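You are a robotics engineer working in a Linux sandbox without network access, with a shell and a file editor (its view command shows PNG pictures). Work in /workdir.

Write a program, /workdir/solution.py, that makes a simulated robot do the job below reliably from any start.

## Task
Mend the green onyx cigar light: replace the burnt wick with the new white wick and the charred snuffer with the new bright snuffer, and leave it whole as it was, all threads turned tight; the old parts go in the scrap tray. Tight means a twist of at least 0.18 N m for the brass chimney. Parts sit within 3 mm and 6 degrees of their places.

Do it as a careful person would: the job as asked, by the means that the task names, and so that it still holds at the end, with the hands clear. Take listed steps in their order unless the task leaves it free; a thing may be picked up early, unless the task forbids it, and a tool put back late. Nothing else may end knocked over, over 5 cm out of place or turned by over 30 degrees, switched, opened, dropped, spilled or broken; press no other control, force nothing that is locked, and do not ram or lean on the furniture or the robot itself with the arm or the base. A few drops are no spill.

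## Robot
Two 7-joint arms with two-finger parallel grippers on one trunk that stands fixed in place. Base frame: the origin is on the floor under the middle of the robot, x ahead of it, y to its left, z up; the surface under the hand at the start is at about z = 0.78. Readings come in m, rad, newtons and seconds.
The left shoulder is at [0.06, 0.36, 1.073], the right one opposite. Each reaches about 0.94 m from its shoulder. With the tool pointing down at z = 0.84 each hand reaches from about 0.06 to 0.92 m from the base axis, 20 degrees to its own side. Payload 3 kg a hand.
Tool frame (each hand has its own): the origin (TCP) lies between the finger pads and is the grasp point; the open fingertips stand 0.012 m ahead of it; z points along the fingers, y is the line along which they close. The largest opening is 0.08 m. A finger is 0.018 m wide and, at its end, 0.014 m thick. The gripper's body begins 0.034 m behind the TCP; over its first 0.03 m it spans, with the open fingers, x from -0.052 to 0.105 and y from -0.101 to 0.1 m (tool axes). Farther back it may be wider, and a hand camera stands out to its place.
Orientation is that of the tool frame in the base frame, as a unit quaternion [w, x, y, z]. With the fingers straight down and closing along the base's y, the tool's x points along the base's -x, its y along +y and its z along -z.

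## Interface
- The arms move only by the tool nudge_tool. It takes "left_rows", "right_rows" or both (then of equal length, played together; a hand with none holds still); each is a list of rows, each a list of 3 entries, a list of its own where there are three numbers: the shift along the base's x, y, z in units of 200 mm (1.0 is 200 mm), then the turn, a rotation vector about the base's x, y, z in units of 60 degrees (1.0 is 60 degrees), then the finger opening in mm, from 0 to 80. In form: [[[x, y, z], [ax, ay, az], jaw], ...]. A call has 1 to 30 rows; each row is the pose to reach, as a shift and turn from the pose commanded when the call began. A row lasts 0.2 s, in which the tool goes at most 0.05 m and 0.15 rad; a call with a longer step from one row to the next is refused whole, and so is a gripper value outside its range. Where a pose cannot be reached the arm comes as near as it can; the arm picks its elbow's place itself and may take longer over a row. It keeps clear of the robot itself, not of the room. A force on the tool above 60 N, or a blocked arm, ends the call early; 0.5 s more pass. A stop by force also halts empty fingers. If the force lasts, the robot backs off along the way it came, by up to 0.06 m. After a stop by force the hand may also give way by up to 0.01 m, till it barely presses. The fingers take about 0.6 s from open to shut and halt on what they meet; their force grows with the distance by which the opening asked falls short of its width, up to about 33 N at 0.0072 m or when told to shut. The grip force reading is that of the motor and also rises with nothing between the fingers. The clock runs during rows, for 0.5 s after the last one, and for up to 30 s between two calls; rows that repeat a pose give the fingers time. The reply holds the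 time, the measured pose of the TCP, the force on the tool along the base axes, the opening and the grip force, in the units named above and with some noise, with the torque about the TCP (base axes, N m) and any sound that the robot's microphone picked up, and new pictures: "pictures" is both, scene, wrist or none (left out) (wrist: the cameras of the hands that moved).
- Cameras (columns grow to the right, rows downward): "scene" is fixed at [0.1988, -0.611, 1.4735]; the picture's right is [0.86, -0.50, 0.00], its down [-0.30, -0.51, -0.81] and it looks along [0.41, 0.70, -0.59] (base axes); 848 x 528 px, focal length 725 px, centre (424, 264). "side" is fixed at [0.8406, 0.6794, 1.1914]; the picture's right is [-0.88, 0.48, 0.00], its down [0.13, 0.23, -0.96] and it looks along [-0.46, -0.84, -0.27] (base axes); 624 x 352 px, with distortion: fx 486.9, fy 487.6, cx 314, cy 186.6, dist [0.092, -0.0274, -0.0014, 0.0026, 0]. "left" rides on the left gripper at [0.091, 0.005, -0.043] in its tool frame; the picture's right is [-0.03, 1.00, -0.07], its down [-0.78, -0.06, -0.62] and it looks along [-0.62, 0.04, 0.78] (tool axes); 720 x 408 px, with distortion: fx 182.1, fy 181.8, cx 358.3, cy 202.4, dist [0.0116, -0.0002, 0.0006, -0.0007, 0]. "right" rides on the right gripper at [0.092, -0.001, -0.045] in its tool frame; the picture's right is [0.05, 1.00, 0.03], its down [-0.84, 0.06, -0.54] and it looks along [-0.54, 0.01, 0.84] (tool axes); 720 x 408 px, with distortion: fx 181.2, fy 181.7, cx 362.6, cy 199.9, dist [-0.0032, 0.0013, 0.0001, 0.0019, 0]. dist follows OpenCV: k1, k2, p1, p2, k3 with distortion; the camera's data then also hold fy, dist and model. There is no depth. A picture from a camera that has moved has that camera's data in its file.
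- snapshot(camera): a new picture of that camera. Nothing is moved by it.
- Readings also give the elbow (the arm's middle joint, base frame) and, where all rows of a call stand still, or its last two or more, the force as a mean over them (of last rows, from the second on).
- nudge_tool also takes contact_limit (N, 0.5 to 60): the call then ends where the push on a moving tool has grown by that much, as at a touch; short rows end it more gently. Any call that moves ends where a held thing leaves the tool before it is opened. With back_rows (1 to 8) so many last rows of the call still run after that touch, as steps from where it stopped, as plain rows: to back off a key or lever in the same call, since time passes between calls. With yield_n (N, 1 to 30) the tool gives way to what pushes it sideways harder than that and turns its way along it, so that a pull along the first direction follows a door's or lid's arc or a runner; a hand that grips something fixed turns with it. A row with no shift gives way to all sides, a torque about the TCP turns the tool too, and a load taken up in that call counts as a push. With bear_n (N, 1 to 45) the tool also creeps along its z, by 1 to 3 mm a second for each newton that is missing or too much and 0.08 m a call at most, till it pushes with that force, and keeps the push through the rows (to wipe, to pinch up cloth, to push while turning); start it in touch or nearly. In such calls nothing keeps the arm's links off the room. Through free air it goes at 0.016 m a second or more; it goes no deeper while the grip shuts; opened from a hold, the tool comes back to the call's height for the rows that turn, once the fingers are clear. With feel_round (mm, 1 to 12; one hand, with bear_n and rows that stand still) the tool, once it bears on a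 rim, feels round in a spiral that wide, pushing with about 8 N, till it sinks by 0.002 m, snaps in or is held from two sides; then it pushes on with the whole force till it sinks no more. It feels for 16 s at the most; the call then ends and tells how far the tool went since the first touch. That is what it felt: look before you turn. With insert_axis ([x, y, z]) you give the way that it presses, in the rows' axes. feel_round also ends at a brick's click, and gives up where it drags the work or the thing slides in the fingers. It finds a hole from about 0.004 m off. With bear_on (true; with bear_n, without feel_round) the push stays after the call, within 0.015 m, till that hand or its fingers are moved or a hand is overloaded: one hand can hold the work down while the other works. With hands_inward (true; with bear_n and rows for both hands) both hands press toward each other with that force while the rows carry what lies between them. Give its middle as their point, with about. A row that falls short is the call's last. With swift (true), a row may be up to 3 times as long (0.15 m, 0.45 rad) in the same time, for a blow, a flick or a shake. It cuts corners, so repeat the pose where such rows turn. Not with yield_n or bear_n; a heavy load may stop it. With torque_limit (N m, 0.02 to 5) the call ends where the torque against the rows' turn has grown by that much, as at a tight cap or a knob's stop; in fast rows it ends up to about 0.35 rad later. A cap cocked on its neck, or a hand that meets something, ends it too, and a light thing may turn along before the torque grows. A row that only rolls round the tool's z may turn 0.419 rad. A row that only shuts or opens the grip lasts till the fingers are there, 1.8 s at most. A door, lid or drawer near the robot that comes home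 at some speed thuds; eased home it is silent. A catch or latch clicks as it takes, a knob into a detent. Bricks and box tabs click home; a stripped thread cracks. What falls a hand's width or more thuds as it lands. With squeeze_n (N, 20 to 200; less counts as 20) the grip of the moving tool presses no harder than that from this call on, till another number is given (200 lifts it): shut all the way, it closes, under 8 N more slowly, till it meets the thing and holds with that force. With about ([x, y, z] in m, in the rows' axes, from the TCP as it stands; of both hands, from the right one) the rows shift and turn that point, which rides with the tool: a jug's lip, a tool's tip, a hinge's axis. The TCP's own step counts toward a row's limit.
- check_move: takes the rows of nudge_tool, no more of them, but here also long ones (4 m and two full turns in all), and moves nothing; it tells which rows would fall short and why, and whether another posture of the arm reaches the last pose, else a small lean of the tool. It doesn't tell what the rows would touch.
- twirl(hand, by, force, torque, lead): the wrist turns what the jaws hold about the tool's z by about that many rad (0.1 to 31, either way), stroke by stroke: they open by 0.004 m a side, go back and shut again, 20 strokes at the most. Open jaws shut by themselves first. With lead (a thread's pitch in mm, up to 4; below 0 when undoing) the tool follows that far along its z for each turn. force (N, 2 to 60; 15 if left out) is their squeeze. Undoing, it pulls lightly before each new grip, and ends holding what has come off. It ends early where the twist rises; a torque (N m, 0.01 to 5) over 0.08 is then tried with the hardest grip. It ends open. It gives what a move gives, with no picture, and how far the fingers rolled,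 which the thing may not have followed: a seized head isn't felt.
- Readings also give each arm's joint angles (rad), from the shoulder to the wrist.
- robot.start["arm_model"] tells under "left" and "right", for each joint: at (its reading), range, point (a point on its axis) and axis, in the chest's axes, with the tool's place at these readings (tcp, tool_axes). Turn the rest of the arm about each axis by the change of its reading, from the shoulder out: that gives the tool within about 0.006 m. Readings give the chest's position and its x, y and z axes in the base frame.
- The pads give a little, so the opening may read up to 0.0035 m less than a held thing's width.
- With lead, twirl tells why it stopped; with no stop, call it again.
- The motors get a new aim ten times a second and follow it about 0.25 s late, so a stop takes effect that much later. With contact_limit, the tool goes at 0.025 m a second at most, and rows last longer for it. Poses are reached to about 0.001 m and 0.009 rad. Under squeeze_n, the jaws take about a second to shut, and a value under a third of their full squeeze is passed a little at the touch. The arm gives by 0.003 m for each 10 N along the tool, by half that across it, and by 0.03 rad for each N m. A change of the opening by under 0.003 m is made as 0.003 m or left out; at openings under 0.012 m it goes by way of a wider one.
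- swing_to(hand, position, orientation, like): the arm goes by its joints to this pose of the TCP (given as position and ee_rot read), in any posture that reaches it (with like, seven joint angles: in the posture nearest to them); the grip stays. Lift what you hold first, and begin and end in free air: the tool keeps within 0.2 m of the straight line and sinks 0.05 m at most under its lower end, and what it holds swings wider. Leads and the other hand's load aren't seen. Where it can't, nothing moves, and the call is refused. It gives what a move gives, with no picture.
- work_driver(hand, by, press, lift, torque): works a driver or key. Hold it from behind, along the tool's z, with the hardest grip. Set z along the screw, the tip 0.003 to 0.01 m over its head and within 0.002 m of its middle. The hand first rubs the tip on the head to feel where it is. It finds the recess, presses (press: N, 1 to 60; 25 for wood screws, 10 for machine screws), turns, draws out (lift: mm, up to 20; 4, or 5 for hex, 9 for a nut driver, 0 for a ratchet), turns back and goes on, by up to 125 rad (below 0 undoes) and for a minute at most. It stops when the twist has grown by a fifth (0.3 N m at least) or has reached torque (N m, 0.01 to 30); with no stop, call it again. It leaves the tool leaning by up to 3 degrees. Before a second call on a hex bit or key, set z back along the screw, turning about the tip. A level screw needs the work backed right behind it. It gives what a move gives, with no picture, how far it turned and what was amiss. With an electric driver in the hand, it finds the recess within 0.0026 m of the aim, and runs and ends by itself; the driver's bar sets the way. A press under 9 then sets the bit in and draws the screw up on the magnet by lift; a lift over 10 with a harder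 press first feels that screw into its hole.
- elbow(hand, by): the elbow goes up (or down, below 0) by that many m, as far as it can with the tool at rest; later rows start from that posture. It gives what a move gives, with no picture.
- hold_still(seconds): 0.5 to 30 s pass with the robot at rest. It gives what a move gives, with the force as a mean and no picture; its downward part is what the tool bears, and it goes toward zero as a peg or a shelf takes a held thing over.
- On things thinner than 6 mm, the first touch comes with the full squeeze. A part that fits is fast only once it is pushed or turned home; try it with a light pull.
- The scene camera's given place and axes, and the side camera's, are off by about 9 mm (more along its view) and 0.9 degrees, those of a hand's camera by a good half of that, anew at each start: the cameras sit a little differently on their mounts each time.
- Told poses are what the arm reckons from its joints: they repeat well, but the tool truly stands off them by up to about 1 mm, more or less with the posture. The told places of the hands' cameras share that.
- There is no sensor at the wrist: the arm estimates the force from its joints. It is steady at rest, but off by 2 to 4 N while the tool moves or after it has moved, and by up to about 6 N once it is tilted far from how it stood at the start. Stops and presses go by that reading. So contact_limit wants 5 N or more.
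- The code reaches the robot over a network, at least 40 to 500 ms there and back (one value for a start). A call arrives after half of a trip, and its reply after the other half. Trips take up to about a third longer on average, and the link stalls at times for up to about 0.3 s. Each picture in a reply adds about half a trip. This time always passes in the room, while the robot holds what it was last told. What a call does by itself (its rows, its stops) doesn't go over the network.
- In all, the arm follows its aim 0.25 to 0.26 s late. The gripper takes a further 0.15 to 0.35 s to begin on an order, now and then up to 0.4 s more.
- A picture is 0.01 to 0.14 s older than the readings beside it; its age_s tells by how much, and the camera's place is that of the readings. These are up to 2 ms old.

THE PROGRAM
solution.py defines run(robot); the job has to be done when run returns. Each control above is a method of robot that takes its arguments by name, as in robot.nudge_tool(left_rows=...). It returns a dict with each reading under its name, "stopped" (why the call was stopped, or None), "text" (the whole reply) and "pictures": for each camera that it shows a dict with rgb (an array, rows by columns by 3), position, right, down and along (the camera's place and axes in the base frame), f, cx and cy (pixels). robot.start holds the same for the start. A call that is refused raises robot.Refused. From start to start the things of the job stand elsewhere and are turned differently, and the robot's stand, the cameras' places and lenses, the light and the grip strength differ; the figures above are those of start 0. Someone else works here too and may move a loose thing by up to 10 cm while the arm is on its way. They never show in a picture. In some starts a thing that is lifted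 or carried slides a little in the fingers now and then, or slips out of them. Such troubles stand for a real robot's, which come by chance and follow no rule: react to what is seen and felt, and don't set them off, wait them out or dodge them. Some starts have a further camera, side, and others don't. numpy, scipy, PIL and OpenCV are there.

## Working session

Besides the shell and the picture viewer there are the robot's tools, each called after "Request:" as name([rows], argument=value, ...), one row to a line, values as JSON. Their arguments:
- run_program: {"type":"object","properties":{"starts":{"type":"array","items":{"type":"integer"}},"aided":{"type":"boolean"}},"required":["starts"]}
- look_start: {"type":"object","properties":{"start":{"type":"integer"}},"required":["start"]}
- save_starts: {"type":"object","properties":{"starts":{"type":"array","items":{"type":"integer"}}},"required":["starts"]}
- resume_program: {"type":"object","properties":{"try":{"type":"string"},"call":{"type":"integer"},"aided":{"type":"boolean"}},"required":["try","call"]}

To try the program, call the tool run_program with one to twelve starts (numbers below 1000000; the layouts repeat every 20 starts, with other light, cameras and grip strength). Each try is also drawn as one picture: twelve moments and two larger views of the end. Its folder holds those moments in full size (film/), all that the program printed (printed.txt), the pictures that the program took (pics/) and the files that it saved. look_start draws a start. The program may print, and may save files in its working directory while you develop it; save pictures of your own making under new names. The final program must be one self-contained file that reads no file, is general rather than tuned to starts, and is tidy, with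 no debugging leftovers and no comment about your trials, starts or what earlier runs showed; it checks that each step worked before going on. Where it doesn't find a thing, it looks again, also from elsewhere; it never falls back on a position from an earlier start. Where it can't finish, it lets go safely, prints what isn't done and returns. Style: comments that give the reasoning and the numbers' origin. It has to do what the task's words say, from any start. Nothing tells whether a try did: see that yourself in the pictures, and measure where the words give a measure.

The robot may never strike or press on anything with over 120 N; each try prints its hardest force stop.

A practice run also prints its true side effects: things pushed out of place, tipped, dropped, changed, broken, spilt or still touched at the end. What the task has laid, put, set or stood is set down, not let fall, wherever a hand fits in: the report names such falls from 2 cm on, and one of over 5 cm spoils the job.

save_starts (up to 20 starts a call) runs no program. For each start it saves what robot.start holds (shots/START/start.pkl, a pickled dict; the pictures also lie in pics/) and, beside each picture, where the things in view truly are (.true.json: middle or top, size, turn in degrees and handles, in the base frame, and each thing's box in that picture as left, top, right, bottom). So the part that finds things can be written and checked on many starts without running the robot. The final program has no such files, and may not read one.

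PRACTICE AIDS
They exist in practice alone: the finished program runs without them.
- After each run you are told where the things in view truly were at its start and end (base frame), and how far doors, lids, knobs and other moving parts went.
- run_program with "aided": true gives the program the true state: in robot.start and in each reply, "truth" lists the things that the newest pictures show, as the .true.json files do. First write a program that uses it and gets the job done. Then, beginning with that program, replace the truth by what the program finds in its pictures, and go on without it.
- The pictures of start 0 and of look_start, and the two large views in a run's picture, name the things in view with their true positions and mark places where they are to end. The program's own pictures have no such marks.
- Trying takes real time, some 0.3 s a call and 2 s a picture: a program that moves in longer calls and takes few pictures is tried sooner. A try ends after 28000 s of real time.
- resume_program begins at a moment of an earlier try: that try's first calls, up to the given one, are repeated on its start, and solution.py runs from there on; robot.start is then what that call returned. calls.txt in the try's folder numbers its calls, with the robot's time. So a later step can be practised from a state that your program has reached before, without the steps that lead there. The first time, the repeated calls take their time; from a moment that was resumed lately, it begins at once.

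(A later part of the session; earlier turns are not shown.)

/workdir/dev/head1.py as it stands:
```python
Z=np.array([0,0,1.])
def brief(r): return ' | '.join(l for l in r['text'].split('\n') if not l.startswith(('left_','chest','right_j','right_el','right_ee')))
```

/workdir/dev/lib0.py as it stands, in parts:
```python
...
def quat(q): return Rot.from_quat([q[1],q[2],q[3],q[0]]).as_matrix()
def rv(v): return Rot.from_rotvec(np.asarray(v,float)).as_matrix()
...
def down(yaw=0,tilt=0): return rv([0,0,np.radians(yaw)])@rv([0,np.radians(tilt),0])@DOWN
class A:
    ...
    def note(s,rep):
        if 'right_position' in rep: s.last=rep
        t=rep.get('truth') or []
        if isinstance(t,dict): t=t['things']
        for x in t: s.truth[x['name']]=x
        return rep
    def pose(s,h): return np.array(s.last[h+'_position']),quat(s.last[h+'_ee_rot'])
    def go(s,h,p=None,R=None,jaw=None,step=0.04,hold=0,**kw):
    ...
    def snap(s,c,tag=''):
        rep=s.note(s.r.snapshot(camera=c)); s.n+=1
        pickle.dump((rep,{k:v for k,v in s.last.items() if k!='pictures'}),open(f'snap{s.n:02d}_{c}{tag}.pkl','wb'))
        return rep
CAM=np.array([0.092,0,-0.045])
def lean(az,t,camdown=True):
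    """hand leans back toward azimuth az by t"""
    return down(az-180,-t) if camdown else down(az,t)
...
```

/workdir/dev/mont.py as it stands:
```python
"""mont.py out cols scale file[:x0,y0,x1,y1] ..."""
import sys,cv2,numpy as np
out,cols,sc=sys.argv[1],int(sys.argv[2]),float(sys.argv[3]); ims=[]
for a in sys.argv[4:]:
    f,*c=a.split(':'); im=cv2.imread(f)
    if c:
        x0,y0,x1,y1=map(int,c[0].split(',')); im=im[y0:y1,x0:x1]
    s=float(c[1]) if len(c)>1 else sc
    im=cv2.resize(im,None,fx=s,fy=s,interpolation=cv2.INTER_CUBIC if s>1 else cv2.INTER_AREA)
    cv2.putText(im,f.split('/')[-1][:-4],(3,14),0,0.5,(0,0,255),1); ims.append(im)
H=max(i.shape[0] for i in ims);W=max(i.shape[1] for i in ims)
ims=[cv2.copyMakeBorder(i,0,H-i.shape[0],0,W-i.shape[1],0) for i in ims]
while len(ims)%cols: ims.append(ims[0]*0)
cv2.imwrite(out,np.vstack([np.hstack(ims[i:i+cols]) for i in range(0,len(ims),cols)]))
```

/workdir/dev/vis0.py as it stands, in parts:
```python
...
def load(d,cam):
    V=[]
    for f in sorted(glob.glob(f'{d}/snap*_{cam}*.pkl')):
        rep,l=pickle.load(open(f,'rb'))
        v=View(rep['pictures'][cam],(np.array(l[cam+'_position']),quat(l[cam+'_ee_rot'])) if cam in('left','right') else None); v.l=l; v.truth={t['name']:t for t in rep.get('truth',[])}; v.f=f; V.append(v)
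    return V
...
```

Request:
resume_program(try="runs/008_start11", call=56, aided=true)

```text
start 11: the program ran to its end; ended at 314 s after 42 calls; force stops 0; side effects: dl chimney is still touched; dl charred is still touched; picture: runs/010_start11/film.png
truly, at the start (base frame, m): white wick middle [0.624, -0.22, 0.831], turned 123.0 degrees; brass chimney middle [0.531, -0.028, 0.899], turned -86.0 degrees; bright snuffer middle [0.586, -0.168, 0.83], turned -20.0 degrees; charred snuffer middle [0.531, -0.028, 0.932], turned -86.0 degrees; scrap top [0.482, 0.095, 0.816], turned 105.0 degrees; cotton swab middle [0.639, -0.379, 0.88], turned 102.0 degrees; cotton swab middle [0.611, -0.401, 0.88], turned 102.0 degrees; cotton swab middle [0.673, -0.388, 0.88], turned 102.0 degrees; scrap tray middle [0.482, 0.095, 0.822], turned 105.0 degrees; small screwdriver middle [0.703, -0.373, 0.865], turned -58.0 degrees; onyx cigar light body middle [0.531, -0.028, 0.857], turned -86.0 degrees; wooden tool block middle [0.656, -0.383, 0.82], turned -78.0 degrees; toothbrush middle [0.725, -0.257, 0.809], turned 10.0 degrees; green job board middle [0.479, -0.032, 0.825], turned -86.0 degrees; yellow polishing cloth middle [0.718, 0.087, 0.801], its own corners [[0.609, 0.182, 0.801], [0.622, -0.015, 0.801], [0.82, -0.004, 0.801], [0.808, 0.193, 0.801]], 100% lying open; felt polishing block middle [0.824, -0.102, 0.813], turned -101.0 degrees
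truly, at the end (base frame, m): white wick middle [0.624, -0.22, 0.831], turned 123.0 degrees; steel wick collar middle [0.53, -0.028, 0.895], turned -73.0 degrees; brass chimney middle [0.486, 0.013, 1.022], turned -70.0 degrees; bright snuffer middle [0.586, -0.168, 0.83], turned -20.0 degrees; burnt wick middle [0.53, -0.028, 0.881], turned -85.0 degrees; charred snuffer middle [0.487, -0.011, 1.045], turned -45.0 degrees; scrap top [0.482, 0.095, 0.816], turned 105.0 degrees; onyx cigar light body middle [0.53, -0.028, 0.857], turned -85.0 degrees; green job board middle [0.479, -0.032, 0.825], turned -86.0 degrees; scrap tray middle [0.482, 0.095, 0.822], turned 105.0 degrees; yellow polishing cloth middle [0.718, 0.087, 0.801], its own corners [[0.609, 0.182, 0.801], [0.622, -0.015, 0.801], [0.82, -0.004, 0.801], [0.808, 0.193, 0.801]], 100% lying open; toothbrush middle [0.725, -0.257, 0.809], turned 10.0 degrees; felt polishing block middle [0.824, -0.102, 0.813], turned -101.0 degrees; cotton swab middle [0.639, -0.379, 0.88], turned 102.0 degrees; cotton swab middle [0.611, -0.401, 0.88], turned 102.0 degrees; cotton swab middle [0.673, -0.388, 0.88], turned 102.0 degrees
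-0.0401 35.0 0.0295 [] None
-0.0712 1.5 0.0295 ['pop'] None
time: 262.9 | right_position: [0.4806, -0.0499, 1.0847] | right_contact_force: [0.6, -0.1, -2.2] | right_mean force: [0.24, -0.25, -1.97] | right_wrist_torque: [0.01, 0.09, 0.16] | right_finger_gap: 0.0295 | right_gripper_force: 53.2 | right joints allow a turn about the tool's z of: [4.014, -1.745] | heard: pop
pulled [('brass', [0.482, -0.003, 1.038], -73.0, 45), ('charr', [0.48, -0.048, 1.082], -46.0, 44)] 0.063
-0.0687 0.7 0.0295 [] None
-0.0673 0.5 0.0295 [] None
-0.0651 -0.6 0.0295 [] None
-0.0629 0.1 0.0295 [] None
-0.0611 -0.3 0.0295 [] None
-0.059 -0.2 0.0295 [] None
-0.0571 -0.6 0.0295 [] None
-0.0554 -1.6 0.0295 [] None
-0.0533 -0.4 0.0295 [] None
-0.0512 -0.3 0.0295 [] None
-0.0495 0.3 0.0295 [] None
-0.0472 0.0 0.0295 [] None
-0.046 -1.1 0.0295 [] None
-0.0433 -0.1 0.0295 [] None
-0.0421 -1.1 0.0295 [] None
-0.0422 -4.0 0.0295 [] None
-0.0421 -6.2 0.0295 [] None
-0.0424 -8.4 0.0295 [] None
-0.0419 -11.0 0.0295 [] None
-0.042 -12.2 0.0295 [] None
-0.0417 -15.1 0.0295 [] None
-0.0417 -17.1 0.0295 [] None
-0.0419 -20.5 0.0295 [] None
-0.0414 -23.5 0.0295 [] None
-0.0414 -26.2 0.0295 [] None
-0.0412 -28.1 0.0295 [] None
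-0.0412 -29.8 0.0295 [] None
-0.041 -32.0 0.0295 [] None
-0.04 -34.4 0.0295 ['snap'] None
-0.0393 -36.8 0.0295 [] None
-0.0385 -36.6 0.0295 [] None
-0.0381 -39.2 0.0295 [] None
-0.0361 -38.3 0.0295 [] None
-0.0364 -41.0 0.0295 [] None
-0.0361 -44.2 0.0295 [] None
-0.0359 -46.6 0.0295 [] None
-0.0359 -49.5 0.0295 [] None
time: 313.5 | right_position: [0.4867, -0.0114, 1.0451] | right_contact_force: [-4.6, -35.4, 34.6] | right_mean force: [-4.57, -35.48, 34.64] | right_wrist_torque: [-0.01, 0.19, 0.36] | right_finger_gap: 0.0295 | right_gripper_force: 53.3 | right joints allow a turn about the tool's z of: [4.014, -1.745]
pushed [('brass', [0.486, 0.013, 1.022], -70.0, 46), ('charr', [0.487, -0.011, 1.045], -45.0, 46)] 0.0333
```

```bash
cd /workdir
cat dev/lib0.py dev/head1.py > solution.py; cat >> solution.py <<'E'
def run(robot):
    a=A(robot); h='right'; o='left'; a.snap(h)
    T=a.truth; b=T['onyx cigar light body']
    L=np.array(b['centre']); L[2]=b['foot_top_z'][0]; s=1.0875; yaw=b['yaw']+90
    def tr(tag):
        a.snap(h); print(tag,[(n[:5],T[n]['centre'],T[n]['yaw'],T[n]['tilt']) for n in T if any(k in n for k in('burnt','onyx','collar'))])
    def step(d):
        r=a.note(robot.nudge_tool(right_rows=[[list(Z*d/.2),[0,0,0],0]]*3)); print(r['right_position'][2],r['right_contact_force'],r['right_finger_gap'],r.get('heard'),r['stopped'])
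    a.jaw[h]=0; p,R=a.pose(h); L[:2]=p[:2]
    P=L+[-.1,-.01,0]
    a.go(h,[P[0],P[1],p[2]],down(0)); a.go(h,P+.07*Z); a.go(h,P+.04*Z,step=.003,contact_limit=5); a.go(h,jaw=45); a.go(h,P+.15*Z)
    R=down(90); a.go(h,L+.15*Z,R,jaw=30); tr('above')
    a.go(o,L+[-.1,.3,.25],lean(120,55),jaw=80); a.go(o,L+[-.06,.11,.09]-lean(120,55)@CAM)
    a.go(h,L+(.078+.012)*Z,R,hold=1); a.go(h,L+(.078+.012)*Z,R); a.go(h,jaw=0,squeeze_n=20); tr('grip')
    for i in range(4): step(.0015)
    tr('lift'); a.snap(o)
    if T['onyx cigar light body']['centre'][2]>b['centre'][2]+.001: return
    a.go(h,L+.14*Z,step=.01); tr('lift'); a.snap(o)
E
```

```text
(no output)
```

Request:
resume_program(try="runs/007_start11", call=28, aided=true)

```text
start 11: the program ran to its end; ended at 248 s after 23 calls; force stops 0; side effects: none; picture: runs/011_start11/film.png
truly, at the start (base frame, m): white wick middle [0.624, -0.22, 0.831], turned 123.0 degrees; brass chimney middle [0.531, -0.028, 0.899], turned -86.0 degrees; bright snuffer middle [0.586, -0.168, 0.83], turned -20.0 degrees; charred snuffer middle [0.531, -0.028, 0.932], turned -86.0 degrees; scrap top [0.482, 0.095, 0.816], turned 105.0 degrees; cotton swab middle [0.639, -0.379, 0.88], turned 102.0 degrees; cotton swab middle [0.611, -0.401, 0.88], turned 102.0 degrees; cotton swab middle [0.673, -0.388, 0.88], turned 102.0 degrees; scrap tray middle [0.482, 0.095, 0.822], turned 105.0 degrees; small screwdriver middle [0.703, -0.373, 0.865], turned -58.0 degrees; onyx cigar light body middle [0.531, -0.028, 0.857], turned -86.0 degrees; wooden tool block middle [0.656, -0.383, 0.82], turned -78.0 degrees; toothbrush middle [0.725, -0.257, 0.809], turned 10.0 degrees; green job board middle [0.479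, -0.032, 0.825], turned -86.0 degrees; yellow polishing cloth middle [0.718, 0.087, 0.801], its own corners [[0.609, 0.182, 0.801], [0.622, -0.015, 0.801], [0.82, -0.004, 0.801], [0.808, 0.193, 0.801]], 100% lying open; felt polishing block middle [0.824, -0.102, 0.813], turned -101.0 degrees
truly, at the end (base frame, m): white wick middle [0.624, -0.22, 0.831], turned 123.0 degrees; steel wick collar middle [0.53, -0.028, 0.895], turned -73.0 degrees; brass chimney middle [0.429, -0.038, 0.833], turned 124.0 degrees; bright snuffer middle [0.586, -0.168, 0.83], turned -20.0 degrees; burnt wick middle [0.53, -0.028, 0.881], turned -85.0 degrees; charred snuffer middle [0.429, -0.038, 0.866], turned 148.0 degrees; scrap top [0.482, 0.095, 0.816], turned 105.0 degrees; onyx cigar light body middle [0.53, -0.028, 0.857], turned -85.0 degrees; green job board middle [0.479, -0.032, 0.825], turned -86.0 degrees; scrap tray middle [0.482, 0.095, 0.822], turned 105.0 degrees; yellow polishing cloth middle [0.718, 0.087, 0.801], its own corners [[0.609, 0.182, 0.801], [0.622, -0.015, 0.801], [0.82, -0.004, 0.801], [0.808, 0.193, 0.801]], 100% lying open; felt polishing block middle [0.824, -0.102, 0.813], turned -101.0 degrees; toothbrush middle [0.725, -0.257, 0.809], turned 10.0 degrees; cotton swab middle [0.639, -0.379, 0.88], turned 102.0 degrees; cotton swab middle [0.611, -0.401, 0.88], turned 102.0 degrees; cotton swab middle [0.673, -0.388, 0.88], turned 102.0 degrees
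STOP stopped in row 7 (right hand): the force on the tool changed by as much as was asked; the commanded pose now lies on the row's line, as far along as the tool got
above [('onyx ', [0.53, -0.028, 0.857], -85.0, 0), ('steel', [0.53, -0.028, 0.895], -73.0, 0), ('burnt', [0.53, -0.028, 0.881], -85.0, 0)]
grip [('onyx ', [0.53, -0.028, 0.857], -85.0, 0), ('steel', [0.53, -0.028, 0.895], -73.0, 0), ('burnt', [0.53, -0.028, 0.881], -85.0, 0)]
0.9599 [-4.8, -30.2, -10.7] 0.0 None None
0.9605 [-5.5, -31.1, -12.0] 0.0 None None
0.9612 [-6.3, -30.9, -12.4] 0.0 None None
0.9621 [-6.8, -30.4, -14.0] 0.0 None None
lift [('onyx ', [0.53, -0.028, 0.857], -85.0, 0), ('steel', [0.53, -0.028, 0.895], -73.0, 0), ('burnt', [0.53, -0.028, 0.881], -85.0, 0)]
lift [('onyx ', [0.53, -0.028, 0.857], -85.0, 0), ('steel', [0.53, -0.028, 0.895], -73.0, 0), ('burnt', [0.53, -0.028, 0.881], -85.0, 0)]
```

```bash
cd /workdir; sed -n 29,40p runs/011_start11/calls.txt; cat dev/lib0.py dev/head1.py > solution.py; cat >> solution.py <<'E'
def run(robot):
    a=A(robot); h='right'; o='left'; a.snap(h)
    T=a.truth; b=T['onyx cigar light body']
    L=np.array(b['centre']); L[2]=b['foot_top_z'][0]; s=1.0875; yaw=b['yaw']+90
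    def tr(tag):
        a.snap(h); print(tag,[(n[:5],T[n]['centre'],T[n]['yaw'],T[n]['tilt']) for n in T if any(k in n for k in('burnt','onyx','collar'))])
    def step(d):
        r=a.note(robot.nudge_tool(right_rows=[[list(Z*d/.2),[0,0,0],0]]*3)); print(r['right_position'][2],r['right_contact_force'],r['right_finger_gap'],r.get('heard'),r['stopped'])
    p,R=a.pose(h); L[:2]=p[:2]
    R=down(90); a.go(h,L+.15*Z,R,jaw=30); tr('above')
    a.go(h,L+(.078+.012)*Z,R,hold=1); a.go(h,L+(.078+.012)*Z,R); a.go(h,jaw=0,squeeze_n=20); tr('grip')
    for i in range(4): step(.0015)
    tr('lift')
    if T['onyx cigar light body']['centre'][2]>b['centre'][2]+.001:
        for i in range(4): step(-.0015)
        r=a.note(robot.twirl(hand=h,by=-20,force=30,lead=-1)); print(brief(r)); tr('twirl')
        if not r['stopped']: return
    a.go(h,L+.15*Z,step=.01); tr('lift')
    a.go(o,L+[-.1,.3,.25],lean(120,55),jaw=80); a.go(o,L+[-.07,.13,.08]-lean(120,55)@CAM); a.snap(o)
E
```

```text
29 219.1 s snapshot
30 221.1 s nudge_tool
31 222.7 s nudge_tool
32 224.8 s nudge_tool
33 226.1 s nudge_tool
34 227.4 s nudge_tool
35 228.8 s nudge_tool
36 229.1 s snapshot
37 231.9 s nudge_tool
38 234.4 s nudge_tool
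39 235.5 s nudge_tool
40 236.5 s nudge_tool
```

Request:
resume_program(try="runs/011_start11", call=35, aided=true)

```text
start 11: the program ran to its end; ended at 248 s after 17 calls; force stops 0; side effects: none; picture: runs/012_start11/film.png
truly, at the start (base frame, m): white wick middle [0.624, -0.22, 0.831], turned 123.0 degrees; brass chimney middle [0.531, -0.028, 0.899], turned -86.0 degrees; bright snuffer middle [0.586, -0.168, 0.83], turned -20.0 degrees; charred snuffer middle [0.531, -0.028, 0.932], turned -86.0 degrees; scrap top [0.482, 0.095, 0.816], turned 105.0 degrees; cotton swab middle [0.639, -0.379, 0.88], turned 102.0 degrees; cotton swab middle [0.611, -0.401, 0.88], turned 102.0 degrees; cotton swab middle [0.673, -0.388, 0.88], turned 102.0 degrees; scrap tray middle [0.482, 0.095, 0.822], turned 105.0 degrees; small screwdriver middle [0.703, -0.373, 0.865], turned -58.0 degrees; onyx cigar light body middle [0.531, -0.028, 0.857], turned -86.0 degrees; wooden tool block middle [0.656, -0.383, 0.82], turned -78.0 degrees; toothbrush middle [0.725, -0.257, 0.809], turned 10.0 degrees; green job board middle [0.479, -0.032, 0.825], turned -86.0 degrees; yellow polishing cloth middle [0.718, 0.087, 0.801], its own corners [[0.609, 0.182, 0.801], [0.622, -0.015, 0.801], [0.82, -0.004, 0.801], [0.808, 0.193, 0.801]], 100% lying open; felt polishing block middle [0.824, -0.102, 0.813], turned -101.0 degrees
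truly, at the end (base frame, m): white wick middle [0.624, -0.22, 0.831], turned 123.0 degrees; steel wick collar middle [0.53, -0.028, 0.895], turned -73.0 degrees; brass chimney middle [0.429, -0.038, 0.833], turned 124.0 degrees; bright snuffer middle [0.586, -0.168, 0.83], turned -20.0 degrees; burnt wick middle [0.53, -0.028, 0.881], turned -85.0 degrees; charred snuffer middle [0.429, -0.038, 0.866], turned 148.0 degrees; scrap top [0.482, 0.095, 0.816], turned 105.0 degrees; green job board middle [0.479, -0.032, 0.825], turned -86.0 degrees; onyx cigar light body middle [0.53, -0.028, 0.857], turned -85.0 degrees; scrap tray middle [0.482, 0.095, 0.822], turned 105.0 degrees; yellow polishing cloth middle [0.718, 0.087, 0.801], its own corners [[0.609, 0.182, 0.801], [0.622, -0.015, 0.801], [0.82, -0.004, 0.801], [0.808, 0.193, 0.801]], 100% lying open; toothbrush middle [0.725, -0.257, 0.809], turned 10.0 degrees; cotton swab middle [0.639, -0.379, 0.88], turned 102.0 degrees; cotton swab middle [0.611, -0.401, 0.88], turned 102.0 degrees; felt polishing block middle [0.824, -0.102, 0.813], turned -101.0 degrees; cotton swab middle [0.673, -0.388, 0.88], turned 102.0 degrees
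above [('onyx ', [0.53, -0.028, 0.857], -85.0, 0), ('steel', [0.53, -0.028, 0.895], -73.0, 0), ('burnt', [0.53, -0.028, 0.881], -85.0, 0)]
grip [('onyx ', [0.53, -0.028, 0.857], -85.0, 0), ('steel', [0.53, -0.028, 0.895], -73.0, 0), ('burnt', [0.53, -0.028, 0.881], -85.0, 0)]
0.9635 [0.5, 0.1, 0.0] 0.0 None None
0.965 [0.4, -0.3, -0.8] 0.0 None None
0.9664 [0.5, -0.4, -2.2] 0.0 None None
0.9681 [-0.7, 0.8, -1.3] 0.0 None None
lift [('onyx ', [0.53, -0.028, 0.857], -85.0, 0), ('steel', [0.53, -0.028, 0.895], -73.0, 0), ('burnt', [0.53, -0.028, 0.881], -85.0, 0)]
lift [('onyx ', [0.53, -0.028, 0.857], -85.0, 0), ('steel', [0.53, -0.028, 0.895], -73.0, 0), ('burnt', [0.53, -0.028, 0.881], -85.0, 0)]
```

```bash
cd /workdir; python3 - <<'E'
import pickle,glob
for f in sorted(glob.glob('runs/012_start11/snap*.pkl'))[:3]+sorted(glob.glob('runs/007_start11/snap*left.pkl'))[3:5]:
    rep,l=pickle.load(open(f,'rb')); h='left' if 'left' in f else 'right'; o='right' if h=='left' else 'left'
    print(' | '.join(x for x in l['text'].split('\n') if not x.startswith((o+'_','chest'))),'\n')
E
```

```text
time: 228.8 | right_position: [0.4321, -0.0367, 0.9621] | right_ee_rot: [0.007, 0.501, 0.865, 0.002] | right_contact_force: [0.1, -1.1, 0.7] | right_wrist_torque: [0.07, -0.03, 0.08] | right_finger_gap: 0.0295 | right_gripper_force: 0.0 | right_joint angles: [-0.658, 1.724, 1.848, 2.267, -1.525, 1.883, -3.639] | right_elbow: [0.3582, -0.4899, 1.0468] | right hand out of reach, approached as far as the arm can: row 2 (row 2: joint 2, 7 at its end (1 is at the shoulder); short by 0.007 m and 0.14 rad) | right joints allow a turn about the tool's z of: [5.76, 0.0] 

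time: 230.3 | right_position: [0.4317, -0.0365, 0.9628] | right_ee_rot: [0.007, 0.498, 0.867, 0.002] | right_contact_force: [-0.8, 1.4, 0.4] | right_wrist_torque: [-0.19, 0.08, 0.18] | right_finger_gap: 0.0295 | right_gripper_force: 0.1 | right_joint angles: [-0.656, 1.721, 1.85, 2.265, -1.522, 1.885, -3.646] | right_elbow: [0.3589, -0.4898, 1.048] | right hand out of reach, approached as far as the arm can: row 1 (row 1: joint 2, 7 at its end (1 is at the shoulder); short by 0.001 m and 0.14 rad) | right joints allow a turn about the tool's z of: [5.76, 0.0] 

time: 235.1 | right_position: [0.4292, -0.0362, 0.9623] | right_ee_rot: [0.006, 0.499, 0.867, 0.001] | right_contact_force: [0.3, 0.5, 0.4] | right_mean force: [0.2, 0.42, 0.37] | right_wrist_torque: [0.06, 0.16, 0.07] | right_finger_gap: 0.0 | right_gripper_force: 0.0 | right_joint angles: [-0.658, 1.721, 1.848, 2.272, -1.52, 1.883, -3.641] | right_elbow: [0.3581, -0.4899, 1.0478] | right joints allow a turn about the tool's z of: [5.76, 0.0] 

time: 232.1 | left_position: [0.5414, -0.0499, 0.9392] | left_ee_rot: [0.302, 0.469, 0.811, -0.174] | left_contact_force: [1.0, -0.4, 1.4] | left_wrist_torque: [0.48, 0.3, -0.07] | left_finger_gap: 0.0799 | left_gripper_force: 0.1 | left_joint angles: [2.859, -0.934, -1.801, 1.946, 1.602, -0.569, -2.36] | left_elbow: [0.3372, 0.3569, 1.2461] | left hand out of reach, approached as far as the arm can: row 3 (row 3: joint 1, 6 at its end (1 is at the shoulder); short by 0.007 m and 0.105 rad) | left joints allow a turn about the tool's z of: [1.222, -4.363] 

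time: 233.4 | left_position: [0.5413, -0.0489, 0.939] | left_ee_rot: [0.302, 0.468, 0.812, -0.174] | left_contact_force: [1.4, -0.2, 1.4] | left_wrist_torque: [0.21, 0.37, 0.01] | left_finger_gap: 0.0799 | left_gripper_force: 0.1 | left_joint angles: [2.855, -0.934, -1.801, 1.95, 1.6, -0.567, -2.356] | left_elbow: [0.3369, 0.3581, 1.2459] | left hand out of reach, approached as far as the arm can: row 1 (row 1: joint 1, 6 at its end (1 is at the shoulder); short by 0.007 m and 0.122 rad) | left joints allow a turn about the tool's z of: [1.222, -4.363] 
```

```bash
cd /workdir
python3 - <<'E'
s=open('solution.py').read()
s=s.replace("    p,R=a.pose(h); L[:2]=p[:2]\n","    r=a.note(robot.swing_to(hand=h,position=list(L+[-.05,-.05,.22]),orientation=[0,0,1,0],like=[.3,.2,.27,1.98,0,.95,.6])); print(brief(r)); L[:2]=[.5296,-.0281]\n")
open('solution.py','w').write(s)
E
```

```text
(no output)
```

Request:
resume_program(try="runs/011_start11", call=35, aided=true)

```text
start 11: the program ran to its end; ended at 258 s after 18 calls; force stops 0; side effects: none; picture: runs/013_start11/film.png
truly, at the start (base frame, m): white wick middle [0.624, -0.22, 0.831], turned 123.0 degrees; brass chimney middle [0.531, -0.028, 0.899], turned -86.0 degrees; bright snuffer middle [0.586, -0.168, 0.83], turned -20.0 degrees; charred snuffer middle [0.531, -0.028, 0.932], turned -86.0 degrees; scrap top [0.482, 0.095, 0.816], turned 105.0 degrees; cotton swab middle [0.639, -0.379, 0.88], turned 102.0 degrees; cotton swab middle [0.611, -0.401, 0.88], turned 102.0 degrees; cotton swab middle [0.673, -0.388, 0.88], turned 102.0 degrees; scrap tray middle [0.482, 0.095, 0.822], turned 105.0 degrees; small screwdriver middle [0.703, -0.373, 0.865], turned -58.0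 degrees; onyx cigar light body middle [0.531, -0.028, 0.857], turned -86.0 degrees; wooden tool block middle [0.656, -0.383, 0.82], turned -78.0 degrees; toothbrush middle [0.725, -0.257, 0.809], turned 10.0 degrees; green job board middle [0.479, -0.032, 0.825], turned -86.0 degrees; yellow polishing cloth middle [0.718, 0.087, 0.801], its own corners [[0.609, 0.182, 0.801], [0.622, -0.015, 0.801], [0.82, -0.004, 0.801], [0.808, 0.193, 0.801]], 100% lying open; felt polishing block middle [0.824, -0.102, 0.813], turned -101.0 degrees
truly, at the end (base frame, m): white wick middle [0.624, -0.22, 0.831], turned 123.0 degrees; steel wick collar middle [0.531, -0.028, 0.895], turned -59.0 degrees; brass chimney middle [0.429, -0.038, 0.833], turned 124.0 degrees; bright snuffer middle [0.586, -0.168, 0.83], turned -20.0 degrees; burnt wick middle [0.53, -0.028, 0.881], turned -85.0 degrees; charred snuffer middle [0.429, -0.038, 0.866], turned 148.0 degrees; scrap top [0.482, 0.095, 0.816], turned 105.0 degrees; onyx cigar light body middle [0.53, -0.028, 0.857], turned -85.0 degrees; scrap tray middle [0.482, 0.095, 0.822], turned 105.0 degrees; green job board middle [0.479, -0.032, 0.825], turned -86.0 degrees; yellow polishing cloth middle [0.718, 0.087, 0.801], its own corners [[0.609, 0.182, 0.801], [0.622, -0.015, 0.801], [0.82, -0.004, 0.801], [0.808, 0.193, 0.801]], 100% lying open; toothbrush middle [0.725, -0.257, 0.809], turned 10.0 degrees; felt polishing block middle [0.824, -0.102, 0.813], turned -101.0 degrees; cotton swab middle [0.639, -0.379, 0.88], turned 102.0 degrees; cotton swab middle [0.611, -0.401, 0.88], turned 102.0 degrees; small screwdriver middle [0.703, -0.373, 0.865], turned -58.0 degrees
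time: 235.8 | right_position: [0.4802, -0.0785, 1.0319] | right_contact_force: [-0.5, 0.3, -0.7] | right_wrist_torque: [0.12, 0.0, -0.05] | right_finger_gap: 0.0295 | right_gripper_force: 0.1
above [('steel', [0.53, -0.028, 0.895], -73.0, 0), ('burnt', [0.53, -0.028, 0.881], -85.0, 0), ('onyx ', [0.53, -0.028, 0.857], -85.0, 0)]
grip [('steel', [0.53, -0.028, 0.895], -73.0, 0), ('burnt', [0.53, -0.028, 0.88], -85.0, 0), ('onyx ', [0.53, -0.028, 0.857], -85.0, 0)]
0.9035 [-0.4, -0.4, -0.7] 0.0188 None None
0.9059 [-1.6, 0.5, -1.1] 0.0188 None None
0.9068 [-0.6, -1.3, -1.2] 0.0188 None None
0.9086 [0.6, -0.5, -1.1] 0.0188 None None
lift [('steel', [0.53, -0.028, 0.901], -73.0, 0), ('burnt', [0.53, -0.028, 0.881], -85.0, 0), ('onyx ', [0.53, -0.028, 0.857], -85.0, 0)]
STOP stopped in row 6 (right hand): the held thing left the tool; the commanded pose is now the measured one
lift [('steel', [0.531, -0.028, 0.895], -59.0, 0), ('burnt', [0.53, -0.028, 0.881], -85.0, 0), ('onyx ', [0.53, -0.028, 0.857], -85.0, 0)]
```

```bash
cd /workdir; tail -8 runs/013_start11/calls.txt; cat dev/lib0.py dev/head1.py > solution.py; cat >> solution.py <<'E'
def run(robot):
    a=A(robot); h='right'; o='left'; a.snap(h); print(brief(robot.start))
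    T=a.truth; b=T['onyx cigar light body']
    L=np.array(b['centre']); L[2]=b['foot_top_z'][0]; s=1.0875; yaw=b['yaw']+90
    def tr(tag):
        a.snap(h); print(tag,[(n[:5],T[n]['centre'],T[n]['yaw'],T[n]['tilt']) for n in T if any(k in n for k in('burnt','onyx','collar'))])
    def step(d):
        r=a.note(robot.nudge_tool(right_rows=[[list(Z*d/.2),[0,0,0],0]]*3)); print(r['right_position'][2],r['right_contact_force'],r['right_finger_gap'],r.get('heard'),r['stopped'])
    L[:2]=[.5296,-.0281]
    R=down(90); a.go(h,L+.15*Z,R,jaw=30)
    a.go(h,L+(.078+.012)*Z,R,hold=1); a.go(h,L+(.078+.012)*Z,R); a.go(h,jaw=0,squeeze_n=200); tr('grip')
    a.go(h,L+.13*Z,step=.005); tr('lift')
    P=L+[-.1,-.06,0]
    a.go(h,P+.13*Z); a.go(h,P+.10*Z,down(0)); 
    P=L+[0,-.1,0]; a.go(h,P+.13*Z,R); a.go(h,P+.03*Z,R);a.go(h,P+.01*Z,step=.003,contact_limit=5); a.go(h,jaw=35); a.go(h,P+.04*Z); tr('put'); a.go(h,P+[0,.04,.07]); tr('put'); a.go(h,P+.13*Z)
    a.go(h,L+.13*Z,R,jaw=25); a.go(h,L+(.078+.012)*Z,R,hold=1); a.go(h,L+(.078+.012)*Z,R); tr('at'); a.go(h,jaw=0); 
    for i in range(4): step(.0015)
    tr('lift')
    if T['onyx cigar light body']['centre'][2]>b['centre'][2]+.001: return
    a.go(h,L+.15*Z,step=.005); tr('lift')
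    a.go(o,L+[-.1,.3,.25],lean(120,55),jaw=80); a.go(o,L+[-.09,.16,.11]-lean(120,55)@CAM); a.snap(o)
E
```

```text
46 248.1 s nudge_tool
47 249.5 s nudge_tool
48 249.7 s snapshot
49 251.5 s nudge_tool
50 251.8 s snapshot
51 254.7 s nudge_tool
52 257.8 s nudge_tool
53 258.0 s snapshot
```

Request:
resume_program(try="runs/013_start11", call=49, aided=true)

```text
start 11: the program ran to its end; ended at 297 s after 34 calls; force stops 0; side effects: dl burnt is still touched; picture: runs/014_start11/film.png
truly, at the start (base frame, m): white wick middle [0.624, -0.22, 0.831], turned 123.0 degrees; brass chimney middle [0.531, -0.028, 0.899], turned -86.0 degrees; bright snuffer middle [0.586, -0.168, 0.83], turned -20.0 degrees; charred snuffer middle [0.531, -0.028, 0.932], turned -86.0 degrees; scrap top [0.482, 0.095, 0.816], turned 105.0 degrees; cotton swab middle [0.639, -0.379, 0.88], turned 102.0 degrees; cotton swab middle [0.611, -0.401, 0.88], turned 102.0 degrees; cotton swab middle [0.673, -0.388, 0.88], turned 102.0 degrees; scrap tray middle [0.482, 0.095, 0.822], turned 105.0 degrees; small screwdriver middle [0.703, -0.373, 0.865], turned -58.0 degrees; onyx cigar light body middle [0.531, -0.028, 0.857], turned -86.0 degrees; wooden tool block middle [0.656, -0.383, 0.82], turned -78.0 degrees; toothbrush middle [0.725, -0.257, 0.809], turned 10.0 degrees; green job board middle [0.479, -0.032, 0.825], turned -86.0 degrees; yellow polishing cloth middle [0.718, 0.087, 0.801], its own corners [[0.609, 0.182, 0.801], [0.622, -0.015, 0.801], [0.82, -0.004, 0.801], [0.808, 0.193, 0.801]], 100% lying open; felt polishing block middle [0.824, -0.102, 0.813], turned -101.0 degrees
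truly, at the end (base frame, m): white wick middle [0.624, -0.22, 0.831], turned 123.0 degrees; steel wick collar middle [0.53, -0.127, 0.819], turned -72.0 degrees; brass chimney middle [0.429, -0.038, 0.833], turned 124.0 degrees; bright snuffer middle [0.586, -0.168, 0.83], turned -20.0 degrees; burnt wick middle [0.53, -0.028, 0.941], turned -83.0 degrees; charred snuffer middle [0.429, -0.038, 0.866], turned 148.0 degrees; scrap top [0.482, 0.095, 0.816], turned 105.0 degrees; onyx cigar light body middle [0.53, -0.028, 0.857], turned -86.0 degrees; scrap tray middle [0.482, 0.095, 0.822], turned 105.0 degrees; green job board middle [0.479, -0.032, 0.825], turned -86.0 degrees; yellow polishing cloth middle [0.718, 0.087, 0.801], its own corners [[0.609, 0.182, 0.801], [0.622, -0.015, 0.801], [0.82, -0.004, 0.801], [0.808, 0.193, 0.801]], 100% lying open; toothbrush middle [0.725, -0.257, 0.809], turned 10.0 degrees; felt polishing block middle [0.824, -0.102, 0.813], turned -101.0 degrees; cotton swab middle [0.639, -0.379, 0.88], turned 102.0 degrees; cotton swab middle [0.611, -0.401, 0.88], turned 102.0 degrees; small screwdriver middle [0.703, -0.373, 0.865], turned -58.0 degrees
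time: 251.8 | right_position: [0.5297, -0.0283, 0.9625] | right_contact_force: [-1.0, -0.5, -2.0] | right_wrist_torque: [0.1, 0.01, -0.15] | right_finger_gap: 0.0188 | right_gripper_force: 16.3 | right joints allow a turn about the tool's z of: [3.142, -2.793]
grip [('steel', [0.53, -0.027, 0.895], -73.0, 0), ('burnt', [0.53, -0.028, 0.88], -85.0, 0), ('onyx ', [0.53, -0.028, 0.857], -85.0, 0)]
lift [('steel', [0.529, -0.027, 0.935], -73.0, 0), ('burnt', [0.53, -0.028, 0.881], -85.0, 0), ('onyx ', [0.53, -0.028, 0.857], -85.0, 0)]
STOP stopped in row 7 (right hand): the force on the tool changed by as much as was asked; the commanded pose now lies on the row's line, as far along as the tool got
put [('steel', [0.53, -0.127, 0.819], -72.0, 0), ('burnt', [0.53, -0.028, 0.881], -85.0, 0), ('onyx ', [0.53, -0.028, 0.857], -85.0, 0)]
put [('steel', [0.53, -0.127, 0.819], -72.0, 0), ('burnt', [0.53, -0.028, 0.881], -85.0, 0), ('onyx ', [0.53, -0.028, 0.857], -85.0, 0)]
at [('steel', [0.53, -0.127, 0.819], -72.0, 0), ('burnt', [0.53, -0.028, 0.881], -85.0, 0), ('onyx ', [0.53, -0.028, 0.857], -85.0, 0)]
0.9036 [0.3, -0.3, -0.7] 0.0101 None None
0.9043 [-0.5, -0.4, -0.6] 0.0101 None None
0.9062 [-1.2, -0.1, -1.6] 0.0101 None None
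0.9082 [-0.1, 0.3, -0.9] 0.0101 None None
lift [('steel', [0.53, -0.127, 0.819], -72.0, 0), ('burnt', [0.53, -0.028, 0.887], -83.0, 1), ('onyx ', [0.53, -0.028, 0.857], -86.0, 0)]
lift [('steel', [0.53, -0.127, 0.819], -72.0, 0), ('burnt', [0.53, -0.028, 0.941], -83.0, 1), ('onyx ', [0.53, -0.028, 0.857], -86.0, 0)]
```

```bash
cd /workdir; P=runs/014_start11/pics; F=($P/*right.png); G=($P/*left.png); echo ${#F[@]}; n=${#F[@]}; python3 dev/mont.py v/a.jpg 4 1.8 ${F[n-8]}:260,100,470,380 ${F[n-7]}:260,100,470,380 ${F[n-5]}:260,100,470,380 ${F[n-4]}:260,20,470,300 ${F[n-3]}:260,100,470,380  ${F[n-1]}:260,100,470,380 ${G[-1]}:305,130,410,270:3.6
```

```text
8
```

View /workdir/v/a.jpg

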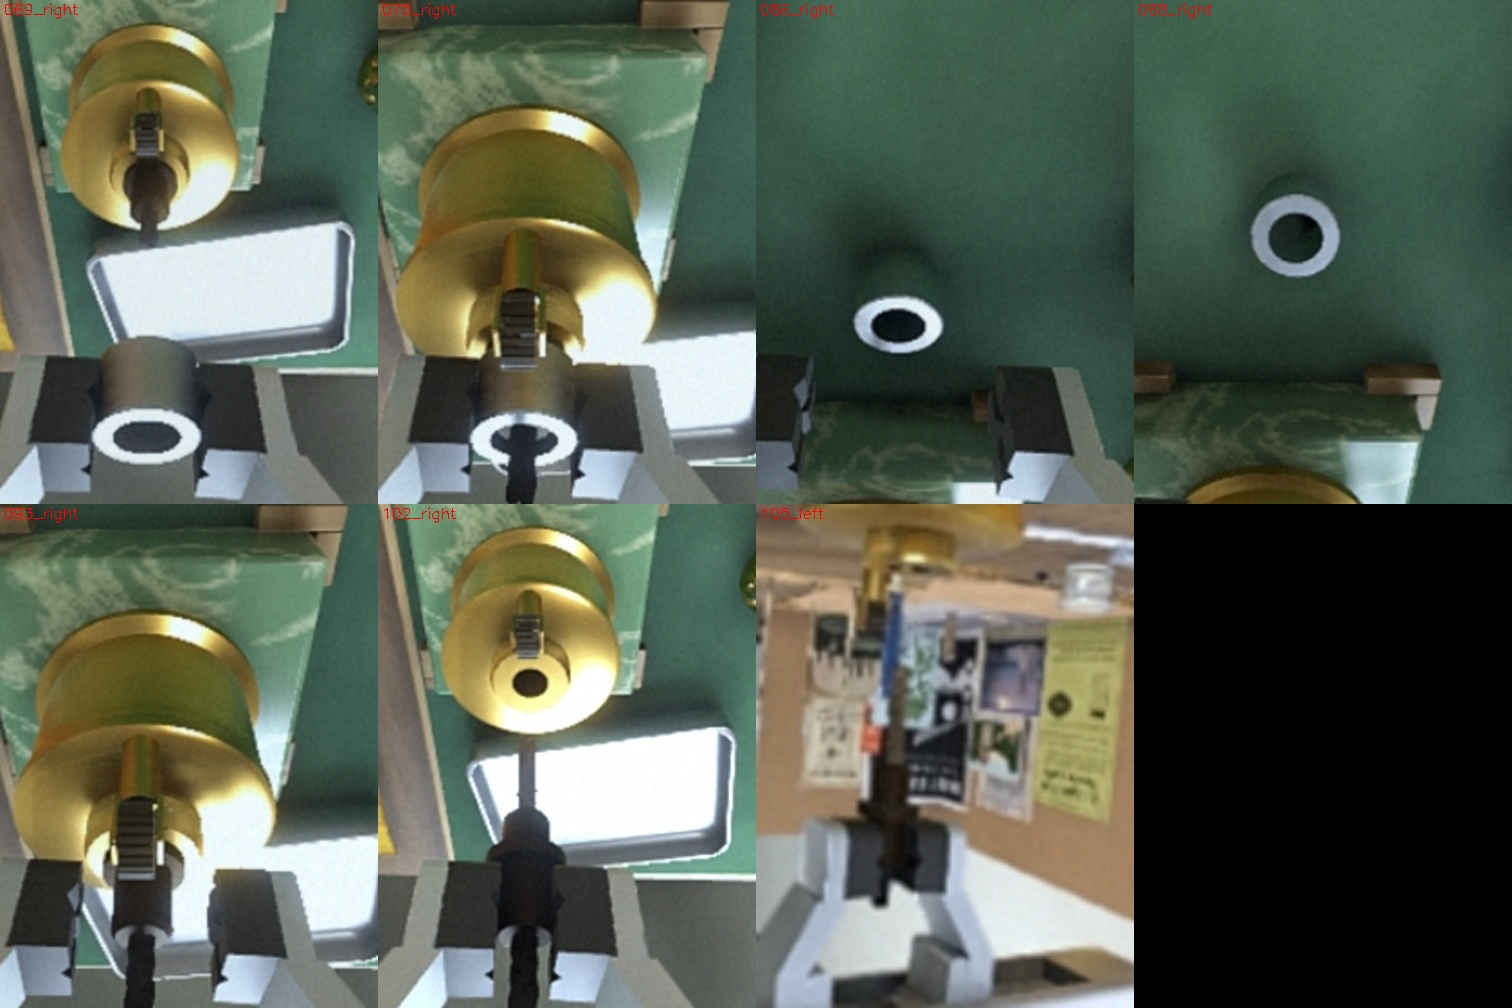

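```bash
cd /workdir
cat > /tmp/a.py <<'E'
import sys; sys.path.insert(0,'dev')
from vis0 import *
import json
np.set_printoptions(suppress=True,precision=0,linewidth=200)
for s in range(20):
    T={}
    for f in glob.glob(f'shots/{s}/pics/*.true.json'):
        for t in json.load(open(f))['things']: T[t['name']]=t
    d=pickle.load(open(f'shots/{s}/start.pkl','rb'))
    b=T['onyx cigar light body']; sc=(T['charred snuffer']['foot_top_z'][1]-b['foot_top_z'][0])/.127; Y=rv([0,0,np.radians(b['yaw']+90)])
    g=T.get('green job board'); L=np.array(b['centre']); L[2]=b['foot_top_z'][0]
    cam=[(d['pictures'][h]['position']-d[h+'_position'])@quat(d[h+'_ee_rot'])*1000 for h in('left','right')]
    al=d['pictures']['right']['along']
    print(s,round(sc,3),g and (np.array(g['size'])/sc*1000,(L-g['centre'])@Y/sc*1000,round((L[2]-g['foot_top_z'][0])/sc*1000),g['yaw']-b['yaw']),*cam,round(np.degrees(np.arctan2(al[0],-al[2]))), 'blk' ,(np.array(T['wooden tool block']['centre'])-L)[:2]*1000 if 'wooden tool block' in T else '')
E
python3 /tmp/a.py | sed 's/array//g'; df -h /workdir | tail -1
```

```text
0 1.047 None [ 91.   4. -44.] [ 92.  -0. -45.] 32 blk [ 148. -344.]
1 0.929 (([405., 207.,  46.]), ([ 48.,   0., -11.]), 12, 0.0) [ 89.  -2. -48.] [ 88.  -4. -49.] 39 blk [ 133. -281.]
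2 1.016 (([403., 206.,  46.]), ([ 48.,  -0., -11.]), 12, 0.0) [ 87.  -6. -44.] [ 88.   6. -46.] 30 blk [  68. -302.]
3 0.953 (([401., 205.,  46.]), ([ 47.,   0., -12.]), 10, 0.0) [ 93.   4. -45.] [ 93.   5. -47.] 39 blk [  98. -302.]
4 1.063 (([404., 205.,  46.]), ([ 49.,   0., -11.]), 11, 0.0) [ 87.  -3. -43.] [ 88.   1. -47.] 31 blk [ 180. -351.]
5 0.961 (([404., 206.,  46.]), ([ 48.,  -0., -11.]), 11, 0.0) [ 92.  -6. -49.] [ 85.  -2. -46.] 30 blk [  71. -302.]
6 1.008 (([404., 205.,  46.]), ([ 48.,  -0., -12.]), 11, 0.0) [ 91.  -4. -46.] [ 87.  -3. -46.] 32 blk [  35. -348.]
7 0.89 (([403., 206.,  46.]), ([ 47.,   1., -11.]), 12, 0.0) [ 89.  -4. -44.] [ 87.  -2. -48.] 38 blk [ 132. -299.]
8 0.953 (([403., 206.,  46.]), ([ 47.,   0., -12.]), 12, 0.0) [ 87.  -6. -43.] [ 89.   0. -48.] 31 blk [ 136. -282.]
9 0.913 (([403., 205.,  46.]), ([ 48.,  -0., -12.]), 11, 0.0) [ 91.   4. -47.] [ 85.   4. -45.] 31 blk [ 115. -328.]
10 0.89 (([405., 206.,  46.]), ([ 48.,  -1., -11.]), 12, 0.0) [ 88.   4. -45.] [ 89.  -2. -44.] 38 blk 
11 1.087 (([401., 204.,  46.]), ([ 48.,   0., -12.]), 11, 0.0) [ 91.   4. -43.] [ 89.  -6. -44.] 37 blk [ 125. -355.]
12 1.047 (([400., 204.,  46.]), ([ 48.,   0., -11.]), 11, 0.0) [ 88.   3. -45.] [ 90.   2. -48.] 35 blk [  73. -381.]
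13 0.906 (([404., 205.,  46.]), ([ 48.,   0., -11.]), 12, 0.0) [ 90.  -4. -47.] [ 92.   5. -48.] 38 blk [  81. -307.]
14 0.953 (([400., 204.,  46.]), ([ 48.,  -0., -12.]), 12, 0.0) [ 86.  -7. -47.] [ 90.   6. -46.] 38 blk [ 139. -300.]
15 1.024 (([402., 204.,  46.]), ([ 48.,   1., -12.]), 12, 0.0) [ 89.   4. -47.] [ 86.  -4. -46.] 37 blk [ 155. -339.]
16 1.016 (([404., 206.,  46.]), ([ 48.,   0., -11.]), 12, 0.0) [ 87.  -7. -48.] [ 85.  -3. -43.] 34 blk [  61. -305.]
17 0.937 (([401., 204.,  46.]), ([ 48.,  -0., -12.]), 11, 0.0) [ 88.  -3. -43.] [ 90.  -6. -48.] 38 blk [ 102. -298.]
18 1.031 (([402., 205.,  46.]), ([ 48.,   0., -12.]), 12, 0.0) [ 93.   5. -46.] [ 87.   0. -48.] 36 blk [ 101. -310.]
19 1.031 (([403., 206.,  47.]), ([ 48.,   0., -11.]), 12, 0.0) [ 88.   4. -48.] [ 88.   6. -46.] 30 blk [ 184. -349.]
/dev/vda        252G  1.7G   80G   3% /
```

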